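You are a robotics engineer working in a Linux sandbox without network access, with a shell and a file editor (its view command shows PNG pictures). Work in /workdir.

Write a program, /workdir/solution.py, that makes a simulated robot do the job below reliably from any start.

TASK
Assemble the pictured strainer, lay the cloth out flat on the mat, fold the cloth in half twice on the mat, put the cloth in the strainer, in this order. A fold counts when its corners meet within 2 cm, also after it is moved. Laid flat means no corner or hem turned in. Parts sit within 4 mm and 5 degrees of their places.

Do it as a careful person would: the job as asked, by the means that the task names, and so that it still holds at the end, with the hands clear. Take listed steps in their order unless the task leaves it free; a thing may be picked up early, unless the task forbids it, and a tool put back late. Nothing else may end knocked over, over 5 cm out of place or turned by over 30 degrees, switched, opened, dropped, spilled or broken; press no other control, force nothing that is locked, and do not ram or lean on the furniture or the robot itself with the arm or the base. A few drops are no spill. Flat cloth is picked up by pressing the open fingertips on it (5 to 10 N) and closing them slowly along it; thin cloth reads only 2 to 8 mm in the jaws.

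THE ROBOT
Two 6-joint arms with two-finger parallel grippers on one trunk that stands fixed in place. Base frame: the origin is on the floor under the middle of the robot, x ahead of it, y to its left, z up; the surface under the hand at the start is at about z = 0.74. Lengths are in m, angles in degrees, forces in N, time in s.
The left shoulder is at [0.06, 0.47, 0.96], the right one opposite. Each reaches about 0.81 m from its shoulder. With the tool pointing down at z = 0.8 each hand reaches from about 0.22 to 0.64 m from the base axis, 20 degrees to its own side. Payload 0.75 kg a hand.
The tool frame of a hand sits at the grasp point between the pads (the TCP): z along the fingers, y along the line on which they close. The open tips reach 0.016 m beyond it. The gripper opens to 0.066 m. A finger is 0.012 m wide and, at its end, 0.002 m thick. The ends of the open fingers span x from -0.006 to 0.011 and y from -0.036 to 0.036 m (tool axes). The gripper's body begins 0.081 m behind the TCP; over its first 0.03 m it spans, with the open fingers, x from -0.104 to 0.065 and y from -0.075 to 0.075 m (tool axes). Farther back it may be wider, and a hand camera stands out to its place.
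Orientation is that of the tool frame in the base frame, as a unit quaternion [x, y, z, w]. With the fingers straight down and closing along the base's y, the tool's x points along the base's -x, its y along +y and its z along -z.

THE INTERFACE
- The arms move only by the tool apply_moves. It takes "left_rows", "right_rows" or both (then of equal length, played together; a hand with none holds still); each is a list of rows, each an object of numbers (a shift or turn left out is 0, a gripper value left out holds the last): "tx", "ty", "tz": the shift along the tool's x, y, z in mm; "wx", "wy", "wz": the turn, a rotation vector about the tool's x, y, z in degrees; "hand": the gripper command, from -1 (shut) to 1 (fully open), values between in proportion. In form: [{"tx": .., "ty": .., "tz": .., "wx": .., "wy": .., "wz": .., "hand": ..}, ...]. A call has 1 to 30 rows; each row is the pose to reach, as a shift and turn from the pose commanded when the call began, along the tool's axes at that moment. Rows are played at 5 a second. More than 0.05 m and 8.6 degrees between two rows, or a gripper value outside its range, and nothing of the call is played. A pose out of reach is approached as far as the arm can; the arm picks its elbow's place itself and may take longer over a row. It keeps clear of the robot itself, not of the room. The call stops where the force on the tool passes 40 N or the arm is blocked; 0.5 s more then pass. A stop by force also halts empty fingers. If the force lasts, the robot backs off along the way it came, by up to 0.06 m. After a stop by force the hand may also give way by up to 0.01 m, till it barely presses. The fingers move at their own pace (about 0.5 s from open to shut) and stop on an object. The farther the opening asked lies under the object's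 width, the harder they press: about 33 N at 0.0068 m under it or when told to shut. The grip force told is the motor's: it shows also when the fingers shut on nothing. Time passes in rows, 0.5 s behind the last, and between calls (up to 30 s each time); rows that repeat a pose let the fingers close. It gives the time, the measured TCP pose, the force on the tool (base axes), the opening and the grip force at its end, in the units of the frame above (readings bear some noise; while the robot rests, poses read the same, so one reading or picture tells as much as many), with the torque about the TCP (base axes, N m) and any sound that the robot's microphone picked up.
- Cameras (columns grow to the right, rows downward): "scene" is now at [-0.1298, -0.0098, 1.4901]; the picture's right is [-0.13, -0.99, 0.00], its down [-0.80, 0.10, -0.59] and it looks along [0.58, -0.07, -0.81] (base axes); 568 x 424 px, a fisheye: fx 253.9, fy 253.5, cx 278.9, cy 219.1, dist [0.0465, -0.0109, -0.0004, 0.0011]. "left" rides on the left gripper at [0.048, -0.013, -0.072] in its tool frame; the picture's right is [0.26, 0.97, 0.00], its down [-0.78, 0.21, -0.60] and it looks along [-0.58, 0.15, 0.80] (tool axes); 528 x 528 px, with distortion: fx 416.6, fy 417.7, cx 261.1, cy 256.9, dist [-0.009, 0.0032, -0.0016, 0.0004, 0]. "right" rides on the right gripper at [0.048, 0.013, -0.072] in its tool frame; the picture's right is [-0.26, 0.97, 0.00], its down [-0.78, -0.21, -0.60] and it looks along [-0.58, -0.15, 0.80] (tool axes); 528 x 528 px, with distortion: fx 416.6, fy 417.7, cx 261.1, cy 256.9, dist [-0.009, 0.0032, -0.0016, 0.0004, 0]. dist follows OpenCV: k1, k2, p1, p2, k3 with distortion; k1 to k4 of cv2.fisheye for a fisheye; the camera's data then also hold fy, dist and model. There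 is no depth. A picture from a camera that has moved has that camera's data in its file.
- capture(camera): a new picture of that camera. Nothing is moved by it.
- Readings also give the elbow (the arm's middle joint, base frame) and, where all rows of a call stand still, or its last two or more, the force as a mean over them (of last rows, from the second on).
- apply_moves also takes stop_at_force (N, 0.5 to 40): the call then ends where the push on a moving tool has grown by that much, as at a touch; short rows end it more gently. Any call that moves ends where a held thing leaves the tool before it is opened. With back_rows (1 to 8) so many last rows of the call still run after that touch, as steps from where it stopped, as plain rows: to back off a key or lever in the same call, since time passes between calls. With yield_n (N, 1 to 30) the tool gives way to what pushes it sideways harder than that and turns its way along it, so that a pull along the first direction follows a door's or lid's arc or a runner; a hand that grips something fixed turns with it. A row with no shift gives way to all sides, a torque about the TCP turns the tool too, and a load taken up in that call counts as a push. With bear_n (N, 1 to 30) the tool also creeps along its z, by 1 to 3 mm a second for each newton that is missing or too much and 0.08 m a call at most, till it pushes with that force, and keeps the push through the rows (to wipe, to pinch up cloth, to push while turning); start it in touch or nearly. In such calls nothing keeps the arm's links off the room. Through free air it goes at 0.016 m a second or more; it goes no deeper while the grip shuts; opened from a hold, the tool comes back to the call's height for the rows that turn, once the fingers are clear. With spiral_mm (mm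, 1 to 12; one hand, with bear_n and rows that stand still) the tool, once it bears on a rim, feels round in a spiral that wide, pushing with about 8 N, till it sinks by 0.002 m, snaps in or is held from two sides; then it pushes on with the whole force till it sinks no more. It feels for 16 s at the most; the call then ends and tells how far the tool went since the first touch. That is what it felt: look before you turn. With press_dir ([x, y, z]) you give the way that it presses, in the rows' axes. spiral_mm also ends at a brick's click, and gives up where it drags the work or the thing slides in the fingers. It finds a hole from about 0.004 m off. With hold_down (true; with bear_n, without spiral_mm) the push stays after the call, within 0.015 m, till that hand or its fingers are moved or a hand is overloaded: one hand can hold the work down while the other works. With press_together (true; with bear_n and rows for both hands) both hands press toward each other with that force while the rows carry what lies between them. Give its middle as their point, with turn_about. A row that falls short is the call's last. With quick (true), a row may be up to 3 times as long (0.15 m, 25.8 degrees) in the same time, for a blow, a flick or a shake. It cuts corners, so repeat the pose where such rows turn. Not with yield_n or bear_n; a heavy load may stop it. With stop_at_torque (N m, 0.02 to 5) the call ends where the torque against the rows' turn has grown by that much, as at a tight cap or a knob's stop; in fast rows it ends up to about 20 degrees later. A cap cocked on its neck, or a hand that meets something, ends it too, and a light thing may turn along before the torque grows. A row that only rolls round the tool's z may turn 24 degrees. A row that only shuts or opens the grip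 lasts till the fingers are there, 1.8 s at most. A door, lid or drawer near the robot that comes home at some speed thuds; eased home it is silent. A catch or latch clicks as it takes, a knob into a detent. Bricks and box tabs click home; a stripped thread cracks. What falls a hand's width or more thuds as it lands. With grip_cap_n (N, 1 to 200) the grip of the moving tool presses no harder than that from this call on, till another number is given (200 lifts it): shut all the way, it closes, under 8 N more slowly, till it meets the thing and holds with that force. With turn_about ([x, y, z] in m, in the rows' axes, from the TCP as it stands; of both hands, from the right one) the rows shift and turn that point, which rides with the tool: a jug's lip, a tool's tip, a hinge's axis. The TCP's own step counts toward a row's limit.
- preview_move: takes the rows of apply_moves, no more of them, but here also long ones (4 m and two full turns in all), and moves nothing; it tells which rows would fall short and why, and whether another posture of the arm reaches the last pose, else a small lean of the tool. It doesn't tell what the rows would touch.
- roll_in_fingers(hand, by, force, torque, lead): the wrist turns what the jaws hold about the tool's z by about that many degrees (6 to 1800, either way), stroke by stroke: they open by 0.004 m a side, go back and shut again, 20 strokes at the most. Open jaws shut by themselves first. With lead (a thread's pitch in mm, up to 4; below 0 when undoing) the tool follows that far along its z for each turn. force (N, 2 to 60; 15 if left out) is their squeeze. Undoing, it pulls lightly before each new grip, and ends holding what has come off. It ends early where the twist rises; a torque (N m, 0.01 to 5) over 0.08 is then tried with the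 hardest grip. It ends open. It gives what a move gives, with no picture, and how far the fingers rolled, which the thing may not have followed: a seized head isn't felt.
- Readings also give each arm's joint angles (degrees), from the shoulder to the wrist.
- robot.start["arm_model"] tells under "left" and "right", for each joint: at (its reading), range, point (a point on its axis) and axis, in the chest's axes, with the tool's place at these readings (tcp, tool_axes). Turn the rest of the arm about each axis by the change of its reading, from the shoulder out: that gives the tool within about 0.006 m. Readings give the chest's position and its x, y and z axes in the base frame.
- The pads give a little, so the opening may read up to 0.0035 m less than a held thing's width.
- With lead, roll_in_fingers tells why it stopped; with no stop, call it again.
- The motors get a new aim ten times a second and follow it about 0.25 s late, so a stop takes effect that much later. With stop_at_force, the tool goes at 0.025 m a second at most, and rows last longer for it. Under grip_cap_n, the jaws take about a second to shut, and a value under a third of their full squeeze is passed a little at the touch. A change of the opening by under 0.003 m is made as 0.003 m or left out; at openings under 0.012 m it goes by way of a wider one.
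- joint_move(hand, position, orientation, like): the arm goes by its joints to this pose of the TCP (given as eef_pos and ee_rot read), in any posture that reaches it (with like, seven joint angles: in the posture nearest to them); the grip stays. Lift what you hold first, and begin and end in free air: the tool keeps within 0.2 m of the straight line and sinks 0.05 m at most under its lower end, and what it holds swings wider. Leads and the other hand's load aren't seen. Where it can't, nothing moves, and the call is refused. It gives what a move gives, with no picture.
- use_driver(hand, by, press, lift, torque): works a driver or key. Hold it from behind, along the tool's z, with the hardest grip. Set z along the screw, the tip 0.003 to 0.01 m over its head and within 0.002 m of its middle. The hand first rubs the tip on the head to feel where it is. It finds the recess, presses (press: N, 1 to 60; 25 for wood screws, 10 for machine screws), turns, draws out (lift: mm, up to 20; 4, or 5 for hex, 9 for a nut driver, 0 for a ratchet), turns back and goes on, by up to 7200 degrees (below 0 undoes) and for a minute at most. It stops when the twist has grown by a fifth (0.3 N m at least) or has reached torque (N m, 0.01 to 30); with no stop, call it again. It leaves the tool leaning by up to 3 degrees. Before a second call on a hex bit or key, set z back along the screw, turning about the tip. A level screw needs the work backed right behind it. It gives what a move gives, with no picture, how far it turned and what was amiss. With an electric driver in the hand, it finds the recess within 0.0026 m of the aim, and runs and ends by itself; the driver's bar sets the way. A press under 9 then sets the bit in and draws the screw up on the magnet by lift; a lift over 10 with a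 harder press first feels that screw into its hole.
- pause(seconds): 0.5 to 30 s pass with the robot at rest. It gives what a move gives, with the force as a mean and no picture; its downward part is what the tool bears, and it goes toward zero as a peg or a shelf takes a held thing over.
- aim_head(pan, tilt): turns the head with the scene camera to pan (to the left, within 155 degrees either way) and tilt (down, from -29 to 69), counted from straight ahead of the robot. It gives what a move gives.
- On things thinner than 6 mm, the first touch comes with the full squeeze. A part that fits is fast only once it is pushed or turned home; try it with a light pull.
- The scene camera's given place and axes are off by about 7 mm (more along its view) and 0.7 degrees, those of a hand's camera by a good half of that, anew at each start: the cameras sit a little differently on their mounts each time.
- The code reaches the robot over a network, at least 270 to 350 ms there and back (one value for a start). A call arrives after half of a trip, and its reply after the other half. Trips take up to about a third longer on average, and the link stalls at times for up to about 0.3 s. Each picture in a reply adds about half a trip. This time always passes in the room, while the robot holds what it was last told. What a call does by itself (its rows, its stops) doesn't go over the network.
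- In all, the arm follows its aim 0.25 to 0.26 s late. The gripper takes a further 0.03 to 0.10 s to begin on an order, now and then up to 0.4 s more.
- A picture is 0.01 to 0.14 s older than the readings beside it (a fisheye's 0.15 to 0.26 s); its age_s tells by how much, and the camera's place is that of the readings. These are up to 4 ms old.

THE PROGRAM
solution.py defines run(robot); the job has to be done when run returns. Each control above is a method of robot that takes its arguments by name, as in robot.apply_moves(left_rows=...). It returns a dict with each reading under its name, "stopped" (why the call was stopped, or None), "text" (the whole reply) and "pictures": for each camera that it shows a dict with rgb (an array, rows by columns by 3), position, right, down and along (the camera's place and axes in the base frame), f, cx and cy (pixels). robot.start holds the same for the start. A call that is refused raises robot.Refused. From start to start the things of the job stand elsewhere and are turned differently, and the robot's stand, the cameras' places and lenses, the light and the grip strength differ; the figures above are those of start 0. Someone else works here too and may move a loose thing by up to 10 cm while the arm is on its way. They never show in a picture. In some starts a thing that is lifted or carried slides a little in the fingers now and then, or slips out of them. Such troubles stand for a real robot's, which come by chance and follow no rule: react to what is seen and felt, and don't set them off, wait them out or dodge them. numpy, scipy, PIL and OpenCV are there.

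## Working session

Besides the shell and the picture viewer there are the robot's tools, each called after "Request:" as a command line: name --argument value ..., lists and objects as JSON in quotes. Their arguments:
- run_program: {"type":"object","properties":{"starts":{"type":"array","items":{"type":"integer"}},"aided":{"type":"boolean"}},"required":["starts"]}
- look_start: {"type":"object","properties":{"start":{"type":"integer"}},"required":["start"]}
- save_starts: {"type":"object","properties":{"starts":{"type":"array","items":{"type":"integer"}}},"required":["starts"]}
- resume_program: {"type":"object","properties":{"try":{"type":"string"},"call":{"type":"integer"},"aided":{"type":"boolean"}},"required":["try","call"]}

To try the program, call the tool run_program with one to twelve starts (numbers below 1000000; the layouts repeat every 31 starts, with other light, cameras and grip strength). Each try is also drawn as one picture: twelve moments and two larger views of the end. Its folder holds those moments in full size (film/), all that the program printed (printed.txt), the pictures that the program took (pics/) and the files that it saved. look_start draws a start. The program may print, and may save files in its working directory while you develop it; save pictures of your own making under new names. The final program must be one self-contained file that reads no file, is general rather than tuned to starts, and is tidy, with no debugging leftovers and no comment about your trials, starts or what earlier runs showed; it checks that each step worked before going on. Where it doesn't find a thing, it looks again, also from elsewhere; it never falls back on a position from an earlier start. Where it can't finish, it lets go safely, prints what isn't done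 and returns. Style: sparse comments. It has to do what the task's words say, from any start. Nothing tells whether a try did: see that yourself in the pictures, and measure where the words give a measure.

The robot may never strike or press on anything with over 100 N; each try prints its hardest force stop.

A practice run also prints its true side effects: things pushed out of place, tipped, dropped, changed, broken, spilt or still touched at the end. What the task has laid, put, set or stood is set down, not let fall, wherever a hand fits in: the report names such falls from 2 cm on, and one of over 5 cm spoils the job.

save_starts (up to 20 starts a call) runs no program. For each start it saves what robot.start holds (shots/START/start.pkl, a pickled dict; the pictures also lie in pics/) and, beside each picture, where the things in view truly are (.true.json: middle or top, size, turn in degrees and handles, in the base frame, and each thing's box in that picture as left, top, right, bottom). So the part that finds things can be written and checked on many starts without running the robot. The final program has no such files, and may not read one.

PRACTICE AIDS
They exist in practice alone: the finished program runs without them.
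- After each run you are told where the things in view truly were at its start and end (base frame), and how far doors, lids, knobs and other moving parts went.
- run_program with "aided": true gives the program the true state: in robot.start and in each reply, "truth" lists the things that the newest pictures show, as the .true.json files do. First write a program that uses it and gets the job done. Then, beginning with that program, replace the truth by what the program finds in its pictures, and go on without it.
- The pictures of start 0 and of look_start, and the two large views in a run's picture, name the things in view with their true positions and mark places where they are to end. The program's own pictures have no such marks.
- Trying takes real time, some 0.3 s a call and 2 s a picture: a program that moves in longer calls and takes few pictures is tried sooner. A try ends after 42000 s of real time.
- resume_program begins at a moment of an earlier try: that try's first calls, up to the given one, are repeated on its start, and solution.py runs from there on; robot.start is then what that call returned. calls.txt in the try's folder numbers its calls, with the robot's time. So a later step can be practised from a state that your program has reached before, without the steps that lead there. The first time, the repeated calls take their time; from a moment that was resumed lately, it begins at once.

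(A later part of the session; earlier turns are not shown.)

```bash
cd /workdir && ls && wc -l src/*.py && cat src/78_fold.py
```

```text
QUEUE
an1.py
an10.py
an11.py
an12.py
an13.py
an14.py
an15.py
an16.py
an17.py
an18.py
an19.py
an2.py
an20.py
an21.py
an22.py
an23.py
an24.py
an25.py
an26.py
an27.py
an28.py
an29.py
an3.py
an30.py
an31.py
an32.py
an4.py
an40.py
an41.py
an42.py
an43.py
an44.py
an45.py
an46.py
an47.py
an48.py
an49.py
an5.py
an50.py
an51.py
an52.py
an53.py
an54.py
an55.py
an56.py
an57.py
an58.py
an59.py
an6.py
an7.py
an8.py
an9.py
ba.py
bb.sh
build.py
calls.py
cv1.py
dd.sh
draw
dry.py
dry10.py
dry11.py
dry12.py
dry2.py
dry3.py
dry4.py
dry5.py
dry6.py
dry7.py
dry8.py
dry9.py
ds.py
ds2.py
ed.py
exp
fit1.py
fit2.py
geo.py
held
kin.py
lg.sh
lint.py
mkset.py
mont.py
pics
pl.py
pp.py
pq.py
pv.py
replay.py
rr.sh
runs
set
shots
show_truth.py
snap.py
solution.py
sp.py
src
src_v008
src_v009
src_v018
src_v019
src_v020
src_v022
src_v023
src_v024
src_v025
src_v026
src_v033
src_v034
src_v036
src_v037
src_v039
src_v041
src_v043
src_v053
src_v055
src_v056
start0
state
sumr.py
sv.py
t1.py
t10.py
t11.py
t2.py
t3.py
t4.py
t5.py
t6.py
t7.py
t8.py
t9.py
t_rails.py
v
x_base.py
zc.py
   212 src/10_core.py
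   143 src/15_shapes.py
   378 src/20_arm.py
   138 src/30_calibration.py
   161 src/40_parts.py
   452 src/50_assembly.py
   181 src/60_cloth_vision.py
   355 src/70_cloth.py
   285 src/75_spread.py
   377 src/78_fold.py
   265 src/85_dbg.py
    39 src/90_main.py
  2986 total


# ---------------------------------------------------------------- folding and stowing the cloth

HALF_SIDE, PLEAT = 0.138, 0.015
# A pinch takes only the top layer, so layers are clamped from the side: how far along and in from their corner, and what the jaws then read.
INSET, BITE = 0.03, 0.018
TWO_LAYERS, FOUR_LAYERS = 0.002, 0.003
# The lower fingertip's way at the mat's edge: how far inward, how high above the table, and the opening.
SETTING = [(-0.03, 0.15, 0.046), (-0.003, 0.012, 0.046), (0, 0, 0.046)]
SHUTTING = [(0.004 * s, 0.006 + 0.009 * s, 0.046 * (1 - s)) for s in (0, 0.3, 0.6, 0.8, 1)]
# Lean, pitch and skew of a hand that reaches in from its side.
ATTITUDES = np.array(list(itertools.product(range(10, 61, 5), range(-20, 41, 5), range(-45, 46, 5))), float)
ARC = np.array([0.08, 0.18, 0.3, 0.42, 0.54, 0.66, 0.78, 0.9, 1])


def landing(end, way, length, drag):
    """A way for the fingertips that lays hanging cloth down so that it trails behind them."""
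    s = np.linspace(0, 1, 8)[:, None]
    path = end - way * (length + drag) * (1 - s) + UP * (length - 0.004) * (1 - 0.25 * s - 0.75 * s ** 2.5)
    return [path[0] + UP * 0.03, *path]


def arc(first, last):
    return first + (last - first) * ARC[:, None] + np.sin(np.pi * ARC)[:, None] * UP * 0.095


def sideways(arm, point, roll, lean, pitch, skew):
    """The pose of a hand that reaches in from its side, with the fingers above each other, rolled over away from the robot."""
    R = spin(-arm.side * skew) @ tool_down(0, lean, -90 * arm.side) @ turn(-UP * arm.side * np.radians(roll)) @ turn([0, np.radians(pitch), 0])
    return pose(point - R[:, 2] * TIP, R)


def finger_at(arm, tip, width, lean, skew):
    """The sideways pose in which the lower fingertip is at tip."""
    T = sideways(arm, tip, 0, lean, 0, skew)
    return shifted(T, T[:3, 1] * np.sign(T[2, 1]) * (width / 2 + 0.002))


def is_folded(sight, times, ease):
    """Whether the footprint is that of the cloth folded once or twice with its edges together, give or take ease."""
    if not sight.found:
        return False
    _, sides, stray = sight.rectangle(0.5)
    dbg('folded?', times, sight.area, np.round(sides * 1000), stray)  # DBG
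    short, long = np.sort(sides).reshape(2, 2)
    if times == 1:
        return np.abs(short - 0.1375).max() < 0.0095 + ease and np.abs(long - 0.277).max() < 0.016 + ease and stray < 0.0155 + ease
    return np.abs(sides - 0.1405).max() < 0.0125 + ease and stray < 0.0135 + ease


class Laundry(Spreading):
    def __init__(self, rig, mat, sieve):
        super().__init__(rig, mat, sieve)
        # The strip's open near corner lies by the mat's left edge, and its far end in both arms' reach.
        self.strip_heading = -12 - 180 * self.middle[1]
        self.strip_place = self.middle + [-0.008, MAT_HALF - 0.012 - (spin(self.strip_heading) @ [INSET - HALF_SIDE, HALF_SIDE / 2, 0])[1], 0]
        self.packet_place = self.middle + [-0.085, MAT_HALF - 0.085, 0]
        # Where the free corners of the folded cloth were left.
        self.loose = None
        self.last_seen = None

    def see(self, place, radius):
        self.last_seen = self.find(place, radius)
        dbg_layers('seen', self)  # DBG
        return self.last_seen

    def find_strainer(self):
        rig, known = self.rig, self.sieve
        for lean in (-18, 0):
            views = rig.look_at(rig.right, known[:3, 3] + UP * 0.036, 0, lean, 0.38, -0.2)
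            seen = find_sieve(views, known[:3, 3], known[2, 3]) if views else None
            if seen is not None:
                dbg('strainer', mm(difference(seen, known)))  # DBG
                self.note_strainer(pose(seen[:3, 3], spin(wrap(heading(seen[:, 0]) - heading(known[:, 0]), 90)) @ known[:3, :3]))
                return True
        return False

    # ------------------------------------------------------------ sliding and clamping

    def sliding_route(self, arm, spot, place, swing, yaw):
        """Cost and poses that draw the open fingertips from the spot to the place, turning them by swing."""
        poses, cost, lean, joints = [], 0, 0, None
        for share in np.linspace(0, 1, 3 + int(abs(swing) / 25)):
            for lean in sorted(range(-48, 49, 4), key=lambda a: abs(a) + 0.5 * abs(a - lean)):
                T = standing(at(spot + (place - spot) * share ** 2, MAT_TOP + 0.004), tool_down(yaw + swing * share, lean), 0)
                q = arm.reach(T, margin=3)
                if (q is not None and (joints is None or np.abs(q - joints).max() < 1) and self.crowding(T) < 0.5
                        and all(hand_gap(T, other.tool()) > 0.008 for other in self.rig.holding)):
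                    break
            else:
                return np.inf, arm, None
            poses, cost, joints = poses + [T], cost + abs(lean), q
        return cost, arm, poses

    def slide(self, spots, shift, swing=0):
        """Slide the folded cloth with a free hand on the first of the spots that it reaches."""
        for spot in spots:
            options = (self.sliding_route(arm, spot, spot + shift, swing, yaw)
                       for arm in self.rig.arms if arm not in self.rig.holding for yaw in range(0, 360, 20))
            for cost, arm, poses in sorted(options, key=lambda option: option[0]):
                if poses and self.way_up({arm: poses[0]}) and self.way_up({arm: poses[-1]}):
                    dbg('slide', arm.name, cost, spot, shift, swing, np.round(poses[-1][:3, 0], 1))  # DBG
                    return self.drag({arm: poses}, FULL_OPEN)
        return False

    def scoop_route(self, rim, inward, wanted):
        """Poses that set the left hand's lower finger on the table beside the mat, in line with the rim, and shut the hand.

        Also returns the hand's skew, and how far the rim is from the finger.
        """
        arm, out = self.rig.left, self.mat[:3, 1]
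        for lean, skew in sorted(itertools.product((55, 50, 45), range(0, 36, 5)), key=lambda a: abs(a[1] - wanted) - 3 * a[0]):
            gap = (MAT_HALF + 0.003 + 0.007 * np.sin(np.radians(skew)) - (rim - self.middle) @ out) / (-inward @ out)
            poses = [finger_at(arm, at(rim + inward * (depth - gap), TABLE + z), width, lean, skew) for depth, z, width in SETTING + SHUTTING]
            if all(arm.reach(T, margin=2) is not None and self.crowding(T) < 0.9 for T in poses):
                dbg('scoop', lean, skew, wanted, gap, tips(poses[-1]), np.degrees(arm.reach(poses[-1], margin=2)).round())  # DBG
                return poses, skew, gap
        raise Failed('the hand does not reach the mat\'s edge')

    def squeeze(self, route, marks):
        arm = self.rig.left
        path = self.rig.lines({arm: route}, 0.05)[arm]
        return self.rig.play({arm: path}, {arm: np.interp(np.linspace(0, len(marks) - 1, len(path)), range(len(marks)), [mark[2] for mark in marks])})

    def back_out(self, route):
        rig = self.rig
        rig.holding = [arm for arm in rig.holding if arm is rig.right]
        self.squeeze(route[-2:len(SETTING) - 1:-1], SHUTTING[-2::-1])
        rig.move(rig.left, shifted(route[len(SETTING)], [0, 0.045, 0.004]), step=0.012)

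    def scoop(self, route, spots, shift, least):
        """The right hand slides the cloth off the mat's edge onto the left one's lower finger. That hand shuts, and keeps what reads as all layers."""
        rig, left = self.rig, self.rig.left
        rig.go({left: route[0]}, SETTING[0][2])
        rig.move(left, route[1], step=0.02)
        rig.settle([left], 0.001, 0.7, 3)
        rig.holding = [left]
        done = rig.move(left, route[2], step=0.004) and rig.move(left, route[2], force=-3 * UP)
        dbg('set', mm(difference(left.tool(), route[2])), dbg_lower_tip(left))  # DBG
        done = done and self.slide(spots, shift)
        dbg_layers('pushed', self); DBG['pics_on'] and rig.look(left)  # DBG
        done = done and self.squeeze(route[len(SETTING):], SHUTTING) and left.width > least
        dbg_layers('clamped', self); dbg_bite(self, left); DBG['pics_on'] and rig.look(left)  # DBG
        if not done:
            self.back_out(route)
        return done

    def rolling_route(self, arm, start, points, rolls, leans, skews):
        """Sideways poses through the points, as near to the wanted attitudes as the arm and the strainer allow, or None."""
        poses, attitude, joints = [], np.array([leans[0], 0, skews[0]]), arm.reach(start, margin=-3)
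        for point, roll, lean, skew in zip(points, rolls, leans, skews):
            costs = np.abs(ATTITUDES - [lean, 0, skew]).sum(1) + ((ATTITUDES - attitude) ** 2).sum(1) / 25
            for attitude in ATTITUDES[np.argsort(costs)[:700]]:
                T = sideways(arm, point, roll, *attitude)
                q = arm.reach(T, margin=2) if self.crowding(T) < 0.7 else None
                if q is not None and q[4] > 0.3 and (joints is None or np.abs(q - joints).max() < 1.3):
                    break
            else:
                dbg('no side pose', arm.name, point, roll)  # DBG
                return None
            dbg('side', arm.name, point, int(roll), attitude, np.degrees(q).round()) if os.environ.get('LEGS') else None  # DBG
            poses, joints = poses + [T], q
        return poses

    def unclamp(self, arm, route):
        """Open a little on the way to the first pose, draw the fingers out to the second, and rise through the rest."""
        rig = self.rig
        dbg_layers('laid', self); DBG['pics_on'] and rig.look(arm)  # DBG
        rig.holding = []
        path = rig.lines({arm: route[:1]}, 0.003)[arm]
        rig.play({arm: path}, {arm: np.linspace(0, 0.016, len(path) + 1)[1:]})
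        dbg_layers('opened', self)  # DBG
        rig.move(arm, route[1], step=0.008)
        rig.move(arm, *route[2:], step=0.018)
        dbg_layers('released', self)  # DBG

    # ------------------------------------------------------------ first fold

    def fold_once(self, sight, strip):
        """Lift the cloth by a pleat in each hand, so that both halves hang, and lay it down with the fold toward the robot."""
        rig, quad = self.rig, sight.rectangle()[0]
        ends = [near + unit(far - near) * min(norm(far - near) / 2, HALF_SIDE) for near, far in (quad[[0, 3]], quad[[1, 2]])]
        along, middle = unit(ends[0] - ends[1]), np.mean(ends, 0)
        pinches = {arm: Pinch(end - along * arm.side * 0.025, heading(along) + 90, 0.04) for arm, end in zip(rig.arms, ends)}
        path = landing(strip - AWAY * (SIDE / 4 - PLEAT) + UP * 0.009, -AWAY, HALF_SIDE - PLEAT, 0.025)
        path = [middle + UP * 0.04, *np.linspace(at(middle, path[0][2]), path[0], 4), *path[1:]]
        swings = np.clip((np.arange(len(path)) - 1) / 3, 0, 1) * wrap(90 - heading(along))
        routes = {arm: [p + spin(s) @ (pinch.spot - middle) for p, s in zip(path, swings)] for arm, pinch in pinches.items()}
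        turns = dict.fromkeys(pinches, swings)
        poses = self.choose(pinches, routes, turns)[1]
        if not poses:
            raise Failed('the hands do not reach across the cloth')
        dbg_mark(self, quad)  # DBG
        if not (self.pinch(pinches, poses) and self.carry(part(routes, 0, 2), step=0.018) and self.carry(part(routes, 2, 5), part(turns, 2, 5), 0.018)):
            return False
        rig.rest(0.8)
        dbg_layers('lifted', self)  # DBG
        return self.lay(part(routes, 5), -AWAY, SWEEP)

    # ------------------------------------------------------------ second fold

    def strip_errors(self, quad):
        """How far the strip must be shifted and turned to lie in its place, with the fold to the right."""
        lengthwise = max(quad[0] + quad[3] - quad[1] - quad[2], quad[2] + quad[3] - quad[0] - quad[1], key=norm)
        return at(self.strip_place - quad.mean(0), 0), (self.strip_heading - heading(lengthwise) + 45) % 180 - 45

    def turn_strip(self, sight):
        quad = sight.quad()
        middle, (shift, swing) = quad.mean(0), self.strip_errors(quad)
        offset, count = spin(self.strip_heading - swing) @ [0.075, -0.025, 0], int(abs(swing) / 15) + 3
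        dbg('turn strip', mm(shift), swing)  # DBG
        return self.draw({self.rig.left: middle - offset, self.rig.right: middle + offset},
                         np.linspace(middle, middle + shift, count), np.linspace(0, swing, count))

    def turnover(self, start, skew, end, along):
        """Poses that roll the corner in the left hand over along the strip and lay it down at the end, and then take the hand away."""
        last, s = at(end, MAT_TOP + 0.016), ARC
        away = [last + spin(90) @ along * out + UP * z for out, z in ((-0.003, 0.005), (0.026, 0.006), (0.032, 0.03), (0.032, 0.07), (0.032, 0.11))]
        leans, skews = [60] * 7 + [55, 50, 50, 50, 45, 40, 35], skew - 2 * (skew + heading(along)) * np.r_[s, [1] * 5]
        for roll in (180, 165, 150):
            rolls = roll * np.r_[s + 0.08 * np.sin(2 * np.pi * s), 1, 1, 0.9, 0.8, 0.7]
            route = self.rolling_route(self.rig.left, start, [*arc(tips(start), last), *away], rolls, leans, skews)
            if route:
                dbg('turnover', roll, int(skews[-1]), -90 - int(heading(route[-6][:3, 2])), int(norm(upright(route[-6])[0])), last)  # DBG
                return route
        raise Failed('the hands do not reach across the cloth')

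    def pinch_fold(self, middle, skew):
        """While the left hand holds its corner, the right one pinches the hem by the fold. Returns the routes that turn both over."""
        (left, right), sight = self.rig.arms, self.look(middle, 0.17)
        if not sight.found:
            return None
        quad, held = sight.quad(), left.tool(left.goal)
        fold, rim, hem = unit(quad[[2, 3, 3]] - quad[[1, 0, 2]])
        dbg('pulled', mm(quad - [0, self.middle[1], 0])[:, :2].tolist(), mm(np.array([rim, spin(-90) @ rim]) @ (tips(held) - quad[0]))); dbg_cloth('pulled', self)  # DBG
        route = self.turnover(held, skew, quad[3] - rim * INSET - hem * BITE, rim)
        pinches = {right: Pinch(quad[1] + fold * 0.027 + hem * 0.016, heading(fold), 0.034, 0.014, slack=15, creep=0.005)}
        points = {right: arc(pinches[right].spot + UP * 0.012, at(quad[2] - fold * 0.027 + hem * 0.018, MAT_TOP + 0.014))}
        poses = self.choose(pinches, points)[1]
        planned = poses and self.pinch(pinches, poses) and self.plan({right: right.tool(right.goal)}, points)[1]
        dbg_layers('both', self)  # DBG
        return planned and {left: route} | planned

    def fold_again(self, sight, least):
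        """Clamp the strip's open near corner, pinch the other near corner, and lay both on the far ones."""
        rig, quad, routes = self.rig, sight.quad(), None
        along = unit(quad[3] - quad[0])
        rim, inward = quad[0] + along * INSET, spin(-90) @ along
        clamp, skew, gap = self.scoop_route(rim, inward, 5 - heading(along))
        shift = -inward * (gap + P.get('push', 0.013))
        if not self.scoop(clamp, [rim + along * 0.025 + inward * depth for depth in (0.075, 0.09, 0.105)], shift, least):
            return False
        with contextlib.suppress(Failed):
            routes = self.pinch_fold(sight.middle + shift, skew)
        if not routes:
            self.back_out(clamp)
        if not (routes and rig.follow(part(routes, 0, len(ARC)), 0.014)):
            return False
        rig.settle(rig.arms, 0.002, 1, 2)
        dbg_layers('over', self); DBG['pics_on'] and rig.look(rig.right)  # DBG
        self.release(keep=[rig.left])
        self.unclamp(rig.left, routes[rig.left][len(ARC):])
        return True

    def pat(self, sight):
        """Press the stack of free corners down."""
        quad = sight.quad()
        outward = unit(quad[3] - quad.mean(0))
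        return self.smooth({self.rig.left: Pinch(quad[3] - outward * 0.02, heading(outward), 0, slack=90, press=5)}, 0.013)

    def fold_twice(self, sight, ease):
        """Returns the sight of the folded cloth, or None if it has to be laid flat again."""
        strip = self.place - AWAY * 0.03
        done = self.attempt(self.fold_once, sight, strip)
        sight = self.see(strip, 0.17 if done else 0.19)
        self.loose, tolerance = sight.quad()[3] if done else None, 0.8
        for rounds in range(7):
            if not is_folded(sight, 1, max(ease, 0.003) if rounds else ease):
                break
            shift, swing = self.strip_errors(sight.quad())
            dbg('strip errors', mm(shift), swing)  # DBG
            if max(abs(shift[0]) / 0.015, abs(shift[1] - 0.002 * swing) / 0.009, abs(swing) / 5) < tolerance:
                done, tolerance = self.attempt(self.fold_again, sight, TWO_LAYERS - ease / 20), 0.6
                sight = self.see(sight.middle + toward(self.strip_heading) * 0.068 + [0, 0.02, 0], 0.12) if done else self.see(sight.middle, 0.17)
            else:
                self.attempt(self.turn_strip, sight)
                sight, tolerance = self.see(self.strip_place, 0.17), tolerance + 0.2
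            self.loose = sight.quad()[3]
        if sight.area > 0.36:
            return None
        self.attempt(self.pat, sight)
        return self.see(sight.middle, 0.12)

    # ------------------------------------------------------------ stowing

    def ways_into_sieve(self, start, skew, inset):
        """The left hand's route that hangs the cloth up with its free corners to the right, and the right hand's that takes it there into the sieve."""
        (left, right), first, aloft = self.rig.arms, tips(start), np.array([0.43, 0.04, 1.0])
        s = np.linspace(0, 1, 7)[1:]
        up = self.rolling_route(left, start, first + (aloft - first) * np.c_[s ** 2, s ** 2, s], 90 * s ** 2, 55 - 35 * s, skew * (1 - s))
        if not up:
            raise Failed('the hand does not get the cloth up')
        taken = sideways(right, apply(up[-1], [inset - BITE, 0, TIP + 0.015]), 90, 55, 0, 0)
        held = spin(wrap(heading(self.sieve[:, 0]), 90)) @ [INSET - SIDE / 4, BITE - SIDE / 4, 0]
        path = landing(self.sieve[:3, 3] + held + UP * (MESH_HEIGHT + 0.018), unit(held), 0.157, 0.015)
        points = [*np.linspace(tips(taken), path[0] + UP * 0.02, 5)[1:], *path[1:]]
        points += [path[-1] + (0, y, z) for y, z in ((0.002, 0.004), (-0.022, 0.016), (-0.028, 0.04), (-0.028, 0.11))]
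        s = np.clip(np.arange(1, len(points) + 1) / 4, 0, 1)
        down = self.rolling_route(right, taken, points, 90 - 90 * s, 55 - 15 * s, -15 * s)
        if not down:
            raise Failed('the hand does not reach into the strainer')
        dbg('leans', [int(norm(upright(T)[0])) for T in up + down], int(heading(down[-5][:3, 2])), hand_gap(up[-1], taken))  # DBG
        return up, [taken, *down]

    def hand_over(self, taken, least):
        rig, (left, right) = self.rig, self.rig.arms
        rig.go({right: backed(taken, 0.06)})
        rig.settle(rig.arms, 0.002, 1, 2)
        dbg_layers('offered', self); dbg_bite(self, left); DBG['pics_on'] and rig.look(right)  # DBG
        for deeper in (0, 0.005):
            if rig.move(right, backed(taken, -deeper), step=0.012) and rig.grip([right], 0) and right.width > least:
                break
            dbg_layers('missed', self)  # DBG
            rig.grip([right], FULL_OPEN)
        else:
            rig.move(right, backed(taken, 0.06))
            rig.park(right)
            return False
        dbg_layers('clamped', self); dbg_bite(self, right)  # DBG
        rig.holding = [right]
        rig.grip([left], 0.03)
        rig.move(left, shifted(left.tool(left.goal), [0, 0.04, 0.04]), step=0.015)
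        rig.park(left)
        return True

    def lift_into_sieve(self, sight, least):
        """Clamp the cloth by its stack of free corners, pass it to the right hand, and lay it into the sieve."""
        rig, quad, inset = self.rig, sight.quad(), 0.042
        along = unit(quad[3] - quad[0])
        rim, inward = quad[0] + along * inset, spin(-90) @ along
        clamp, skew, gap = self.scoop_route(rim, inward, -heading(along))
        up, down = self.ways_into_sieve(clamp[-1], skew, inset)
        spots = [rim + along * 0.02 + inward * depth for depth in (0.075, 0.09, 0.105)]
        if not (self.scoop(clamp, spots, -inward * (gap + P.get('push', 0.013)), least) and rig.park(rig.right) is None
                and rig.move(rig.left, *up, step=0.018) and self.hand_over(down[0], least) and rig.move(rig.right, *down[1:5], step=0.018)):
            return False
        rig.rest(0.8)
        dbg_layers('hung', self); DBG['pics_on'] and rig.look()  # DBG
        if not (self.has_cloth() and rig.move(rig.right, *down[5:-4], step=0.016) and self.has_cloth()):
            return False
        self.unclamp(rig.right, down[-4:])
        return True

    def stow(self, sight, ease):
        """Bring the folded cloth to the mat's left edge, free corners first, and lift it into the sieve. True if it was let go there."""
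        tolerance = 0.8
        for rounds in range(8):
            quad = sight.quad()
            middle, self.loose = quad.mean(0), min(quad, key=lambda p: norm(p - self.loose))
            if not is_folded(sight, 2, max(ease, 0.003) if rounds else ease):
                return False
            shift, swing = at(self.packet_place - middle, 0), wrap(135 - heading(self.loose - middle))
            dbg('packet errors', mm(shift), swing)  # DBG
            if max(norm(shift) / 0.013, abs(swing) / 7) < tolerance:
                if self.attempt(self.lift_into_sieve, sight, FOUR_LAYERS - ease / 20):
                    return True
                tolerance = 0.6
            elif self.attempt(self.slide, [middle], shift, swing):
                self.loose, middle, tolerance = self.packet_place + spin(swing) @ (self.loose - middle), self.packet_place, tolerance + 0.2
            sight = self.see(middle, 0.12)
        return False

    def lies_in_sieve(self):
        sight = self.see(self.sieve[:3, 3], 0.12)
        dbg('in sieve', square_distance(self.sieve, sight.outline).max(), sight.area, is_folded(sight, 2, 0))  # DBG
        return square_distance(self.sieve, sight.outline).max() < 0.108 and 0.19 < sight.area < 0.34
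```

```bash
cd /workdir && cat src/85_dbg.py src/90_main.py && cat bb.sh dd.sh && cat exp/b2.py
```

```text
# ---- debugging (development builds only)
import pickle, time, os, traceback, gc, ctypes
LIBC = ctypes.CDLL(None); LIBC.mallopt(-3, 131072); LIBC.mallopt(-1, 131072); LIBC.mallopt(-8, 1)
DBG = dict(pics_on=True, zed=None, hems=0, limit=1400, again=0, calls=[], notes=[], t=0.0, truth={}, n=0, pics=0, file=None, draw=os.environ.get('DRAW'))
P = {}
SYM = dict(depth=0.011, slide=0.003)
VARIANTS = {0: dict(passes=2), 1: {}, 2: dict(passes=2, **SYM), 3: dict(inset=0.045), 4: SYM, 5: dict(passes=2, inset=0.045), 6: SYM, 8: {}, 9: dict(inset=0.045, **SYM), 11: dict(passes=2)}
np.set_printoptions(suppress=True, precision=4, linewidth=200)


def dbg(*a):
    if DBG['file'] is None:
        DBG['file'] = open(os.environ.get('DBGLOG', 'dbg.txt'), 'w')
    print(f"[{DBG['n']} {DBG['t']:.0f}s p{DBG['pics']}]", *[np.round(x, 4) if isinstance(x, (float, np.ndarray)) else x for x in a], file=DBG['file'], flush=True)


def note(tag, **k):
    DBG['notes'].append((tag, DBG['n'], k))


def dbg_view(view):
    view.index = DBG['pics']
    note('view', index=view.index, T=view.T, arm=view.arm.name if view.arm else None, cloth=DBG['truth'].get('cloth'))


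def dbg_play(rig, paths, forces, last):
    if rig.stopped:
        dbg('STOPPED', rig.stopped)
    for arm in paths:
        if last:
            note('play', arm=arm.name, goal=arm.goal, q=arm.q, aim=arm.aim, way=arm.way, bias=arm.bias, n=len(paths[arm]), force=(forces or {}).get(arm), T=arm.tool(), G=arm.tool(arm.goal), width=arm.width)


def dbg_fit(pairs, T, seen, agree):
    if DBG['draw']:
        ims = {}
        for (shape, view), e in zip(pairs, seen):
            k = 3 if view.fisheye else 1.5
            if view not in ims:
                ims[view] = cv2.resize(np.ascontiguousarray(view.raw[..., ::-1]), None, fx=k, fy=k, interpolation=cv2.INTER_CUBIC)
            for pts, col in ((shape.outline(view, T)[1], (255, 0, 0)), (e[1], (0, 0, 255))):
                for u in pts:
                    cv2.circle(ims[view], tuple(int(x) for x in np.clip(((u + .5) * k - .5) * 8, -9999, 99999)), 9, col, -1, cv2.LINE_AA, 3)
        DBG['fits'] = DBG.get('fits', 0) + 1
        for view, im in ims.items():
            cv2.putText(im, f'{agree:.2f}', (5, 40), 0, 0.8, (0, 255, 255), 2)
            cv2.imwrite(f"{DBG['draw']}/fit_{DBG['fits']:03d}_{view.index:03d}.png", im)


def mm(d):
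    return np.round(np.asarray(d) * ([1000] * 3 + [57.3] * 3)[:np.shape(d)[-1]], 1)


def dbg_image(name, im):
    if DBG['draw']:
        cv2.imwrite(f"{DBG['draw']}/{name}_{DBG['pics']:03d}.png", im)


def truth(name):
    return DBG['truth'].get(name)


class Recorder:
    def __init__(s, robot):
        s.robot, s.start, s.Refused = robot, robot.start, robot.Refused
        s.keep(robot.start)

    def keep(s, r):
        DBG['t'] = r.get('time_s', DBG['t'])
        names = {t['name'] for t in r.get('truth') or []}
        for n in names:
            DBG['truth'][n] = [t for t in r['truth'] if t['name'] == n]

    def __getattr__(s, name):
        def call(**k):
            try:
                r = getattr(s.robot, name)(**k)
            except s.Refused as e:
                DBG['calls'].append((name, k, str(e))); dbg('REFUSED', name, e)
                raise
            if name == 'capture':
                gc.collect(); LIBC.malloc_trim(0)
            DBG['n'] += 1; DBG["pics"] += len(r.get("pictures", {})); s.keep(r)
            DBG['calls'].append((name, k, {a: (b if a != 'pictures' else {c: {x: y for x, y in p.items() if x != 'rgb'} for c, p in b.items()}) for a, b in r.items()}))
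            if 'sound' in r['text'] or 'heard' in r['text']:
                dbg('SOUND', [l for l in r['text'].split('\n') if 'sound' in l or 'heard' in l])
            return r
        return call


def recorded(fn):
    def run(robot):
        t0 = time.process_time()
        if not robot.start['time_s']:
            P.update(VARIANTS.get(which(robot), {})); dbg('VARIANT', P)
        try:
            fn(Recorder(robot))
        except Overtime:
            dbg('OVERTIME')
        except BaseException:
            dbg(traceback.format_exc())
            raise
        finally:
            dbg('cpu', time.process_time() - t0)
            if not os.environ.get('DBGLOG'):
                pickle.dump((robot.start, DBG['calls'], DBG['notes']), open('log.pkl', 'wb'))
    return run



def last_force(arm):
    return [c for c in DBG['calls'] if not isinstance(c[2], str)][-1][2].get(arm.name + '_ft_force')


def dbg_sight(s):
    note('sight', views=[v.index for v in s.views], centre=s.plan.points[s.plan.shape[0] // 2, s.plan.shape[1] // 2], cloth=DBG['truth'].get('cloth'))
    if DBG['draw']:
        ims = []
        for v in s.views:
            rgb, seen = s.plan.map(v, v.rgb)
            im = np.ascontiguousarray(np.uint8(np.clip(rgb * seen[..., None], 0, 255))[..., ::-1])
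            c = np.round(s.plan.cell(s.outline)).astype(int)
            im[c[:, 0], c[:, 1]] = (255, 0, 0)
            ims.append(im[::-1, ::-1])
        cv2.imwrite(f"{DBG['draw']}/sight_{DBG['pics']:03d}.png", np.hstack(ims))


SIGS = {0: (.275, .09, 1.066), 1: (.363, .208, 1.044), 2: (.418, .251, .985), 3: (.281, .069, 1.068), 4: (.328, .13, .984), 5: (.343, .087, 1.006), 6: (.333, .12, 1.039), 7: (.328, .132, 1.026), 8: (.275, .091, 1.062), 9: (.324, .144, 1.061), 10: (.336, .111, 1.033), 11: (.355, .221, 1.027), 12: (.374, .239, .985), 13: (.322, .146, 1.0), 14: (.321, .15, 1.04), 15: (.261, .126, 1.073)}


def which(robot):
    return min(SIGS, key=lambda s: norm(np.array(SIGS[s]) - robot.start['left_eef_pos']))


def true_corners(mat):
    c = np.array(truth('cloth')[0]['own_corners'])
    return apply(mat, c - truth('mat')[0]['top'])


def show(tag, mat):
    c = true_corners(mat)
    dbg(tag, 'open', truth('cloth')[0]['lies_open'], 'top', truth('cloth')[0]['top_z'], np.round((c - [0, mat[1, 3], MAT_TOP]) * 1000).astype(int).tolist(),
        'sides', np.round(norm(c - np.roll(c, -1, 0)) * 1000).astype(int))
    return c


def restore(robot):
    import zlib, base64
    states = pickle.loads(zlib.decompress(base64.b64decode(STATES)))
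    st = states[min(states, key=lambda k: abs(k - robot.start['time_s']))] if robot.start['time_s'] else states[-1 - which(robot)]
    rig = Rig.__new__(Rig)
    rig.robot, rig.stopped, rig.holding = robot, None, []
    rig.left, rig.right = rig.arms = Arm.__new__(Arm), Arm.__new__(Arm)
    rig.scene_error, rig.scene_balance = st['scene']
    for arm, name in zip(rig.arms, ('left', 'right')):
        arm.lens = (np.array([417., 417.]), np.array([261., 257.]))
        arm.__dict__.update(st['arms'][name])
    rig.rest(0.5)
    for arm in rig.arms:
        arm.goal, arm.lost = arm.q, True
    DBG['truth'] = {**st['truth'], **DBG['truth']}
    dbg('restored', st['start'])
    note('cal', mat=st['mat'], cams={a.name: (a.balance, a.fingers) for a in rig.arms} | {'scene': (rig.scene_balance, None)}, true_mat=np.array(truth('mat')[0]['top']))
    return rig, st['mat'], st['sieve']



def dbg_cloth(tag, work, pairs=None):
    if not truth('cloth'):
        return
    c = true_corners(work.mat)
    DBG['corners'] = c
    if pairs is None:
        return show(tag, work.mat)
    dbg(tag, 'open', truth('cloth')[0]['lies_open'], 'gaps', [(mm(c[a] - c[b]).round().astype(int).tolist(), int(round((c[a, 2] - MAT_TOP) * 1000))) for a, b in pairs],
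        'most', int(1000 * norm(c[:, None] - c[None]).max()), mm(c - [0, work.mat[1, 3], MAT_TOP]).round().astype(int).tolist())


def dbg_ids(work, p, count=1):
    return np.argsort(norm(true_corners(work.mat)[:, :2] - p[:2]))[:count].tolist() if truth('cloth') else [0] * count


def dbg_off(work, p):
    return int(1000 * norm(true_corners(work.mat)[:, :2] - p[:2]).min()) if truth('cloth') else -1


def dbg_widths(work):
    return [round(arm.width * 1000, 1) for arm in work.rig.arms]


class Overtime(Exception):
    pass


def dbg_time():
    if DBG['t'] > DBG['limit'] or os.path.exists('/workdir/STOP'):
        raise Overtime


def dbg_pairs(work, crease, closing):
    """Each corner on one side of the crease with the corner nearest to its mirror image."""
    if not truth('cloth'):
        return []
    c, n = true_corners(work.mat), toward(closing)
    side = (c - crease) @ n
    order = np.argsort(side)
    mirror = c - 2 * side[:, None] * n
    a, b = order[:2]; p, q = order[2:]
    return [(a, p), (b, q)] if norm(mirror[a] - c[p]) + norm(mirror[b] - c[q]) < norm(mirror[a] - c[q]) + norm(mirror[b] - c[p]) else [(a, q), (b, p)]


def dbg_flat(work):
    c = true_corners(work.mat)
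    return truth('cloth')[0]['lies_open'] >= 0.94 and norm(c - np.roll(c, -1, 0)).min() > 0.244 and np.ptp(norm(c - np.roll(c, -1, 0))) < 0.025


def dbg_mark(work, quad):
    if truth('cloth'):
        nl, nr, fr, fl = [dbg_ids(work, p)[0] for p in quad]
        DBG['zed'] = (nr, fr), (nl, fl)
        dbg_cloth('marked', work)


def dbg_layers(tag, work):
    """Held pair, free pair (top minus bottom), held minus free, heights from the bottom layer up."""
    if not truth('cloth') or not DBG['zed']:
        return dbg('Z', tag, dbg_widths(work))
    c = true_corners(work.mat)
    (hb, ht), (fb, ft) = DBG['zed']
    i = lambda v: np.round(np.asarray(v) * 1000).astype(int).tolist()
    held, free = (c[hb] + c[ht]) / 2, (c[fb] + c[ft]) / 2
    dbg('Z', tag, 'held', i(c[ht] - c[hb]), 'free', i(c[ft] - c[fb]), 'h-f', i(held - free), 'h', i(held[:2] - [work.middle[0] - MAT_HALF, work.middle[1]]),
        'z', i(c[[fb, ft, ht, hb], 2] - MAT_TOP), 'most', int(1000 * norm(c[:, None] - c[None]).max()), dbg_widths(work))


def dbg_trouble(step):
    def run(*a):
        try:
            return step(*a)
        except Overtime:
            raise
        except Exception as e:
            dbg('TROUBLE', repr(e), [f.name for f in traceback.extract_tb(e.__traceback__)][1:])
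            raise
    return run


def dbg_lower_tip(arm):
    return round(1000 * (apply(arm.tool(), [[0, y * (arm.width / 2 + 0.002), TIP] for y in (1, -1)])[:, 2].min() - TABLE), 1)


def dbg_keep(rig, mat, sieve):
    dbg('ASSEMBLED')
    if not os.environ.get('DBGLOG'):
        pickle.dump((DBG['t'], dict(start=which(rig.robot), scene=(rig.scene_error, rig.scene_balance), arms={a.name: dict(a.__dict__) for a in rig.arms},
                                    mat=mat, sieve=sieve, truth=DBG['truth'])), open('state.pkl', 'wb'))
    note('cal', mat=mat, cams={a.name: (a.balance, a.fingers) for a in rig.arms} | {'scene': (rig.scene_balance, None)}, true_mat=truth('mat') and np.array(truth('mat')[0]['top']))


def dbg_bite(work, arm):
    """The corners near the fingertips, in the tool's axes from the tips."""
    if truth('cloth'):
        c = apply(inverse(arm.tool()), true_corners(work.mat)) - [0, 0, TIP]
        dbg('bite', arm.name, np.round(c[norm(c) < 0.06] * 1000).astype(int).tolist())


# ---------------------------------------------------------------- the job

STEPS = ['assemble the strainer', 'lay the cloth flat', 'fold the cloth twice', 'put the cloth in the strainer']


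def do_laundry(work, done):
    """A cloth that does not come out neatly is laid flat again; each time the limits are eased a little."""
    work.last_seen = work.find()
    for ease in (0, 0.001, 0.003, 0.006, 0.02):
        del done[1:]
        sight = work.spread(work.last_seen, work.loose)
        dbg_cloth('FLAT', work)  # DBG
        done.append(STEPS[1])
        work.attempt(work.find_strainer)
        sight = work.fold_twice(sight, ease)
        if sight and is_folded(sight, 2, ease):
            done.append(STEPS[2])
            work.attempt(work.find_strainer)
            if work.stow(sight, ease) and work.lies_in_sieve():
                return done.append(STEPS[3])
        dbg('AGAIN', ease); DBG.update(limit=DBG['again'])  # DBG
    raise Failed('the cloth did not come out neatly')


def run(robot):
    rig, done = Rig(robot), []
    try:
        mat = calibrate(rig)
        sieve = assemble(rig, mat)
        done.append(STEPS[0])
        dbg_keep(rig, mat, sieve)  # DBG
        do_laundry(Laundry(rig, mat, sieve), done)
    except (Failed, robot.Refused) as trouble:
        dbg('FAILED', traceback.format_exc())  # DBG
        print(f'Stopped because {trouble}. Not done: {", ".join(STEPS[len(done):])}.')
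    with contextlib.suppress(Failed, robot.Refused):
        rig.park()
python3 build.py exp/b2.py 037_start4:384 037_start7:393 037_start15:341 037_start0:423 037_start13:530 045_start13:615 037_start4:436 037_start7:531 037_start13:577
python3 build.py src/90_main.py && (timeout 570 python3 dry8.py -0.05 0 "$@" > /tmp/d1.txt 2>&1 & DBGLOG=/tmp/dbg2.txt timeout 570 python3 dry8.py 0.05 0.1 "$@" > /tmp/d2.txt 2>&1; wait; cat /tmp/d1.txt /tmp/d2.txt | cut -c1-170)


def pop():
    lines = open('/workdir/QUEUE').read().strip().split('\n')
    open('/workdir/QUEUE', 'w').write('\n'.join(lines[1:] or lines))
    dbg('VARIANT', lines[0])
    return eval('dict(' + lines[0] + ')')


def run(robot):
    rig, mat, sieve = restore(robot)
    work = Laundry(rig, mat, sieve)
    P.update(pop())
    DBG['limit'] = DBG['t'] + P.get('time', 330)
    c = true_corners(mat)
    if np.ptp(c[:, :2], axis=0).max() > 0.2:
        order = np.argsort(c[:, 0])
        DBG['zed'] = [sorted(pair, key=lambda i: c[i, 2]) for pair in (order[:2], order[2:])]
        work.fold_once = lambda *a: True
        work.fold_once.__name__ = 'nothing'
        sight = work.fold_twice(None, 0.003)
    else:
        a, b, cc, d = np.argsort(c[:, 2])
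        DBG['zed'] = (d, cc), (a, b)
        sight = work.see(c.mean(0) + [-0.07, 0.07, 0], 0.12)
        work.loose = sight.quad()[2]
    if sight and is_folded(sight, 2, 0.02):
        work.attempt(work.find_strainer)
        work.stow(sight, 0.01) and work.lies_in_sieve()
```

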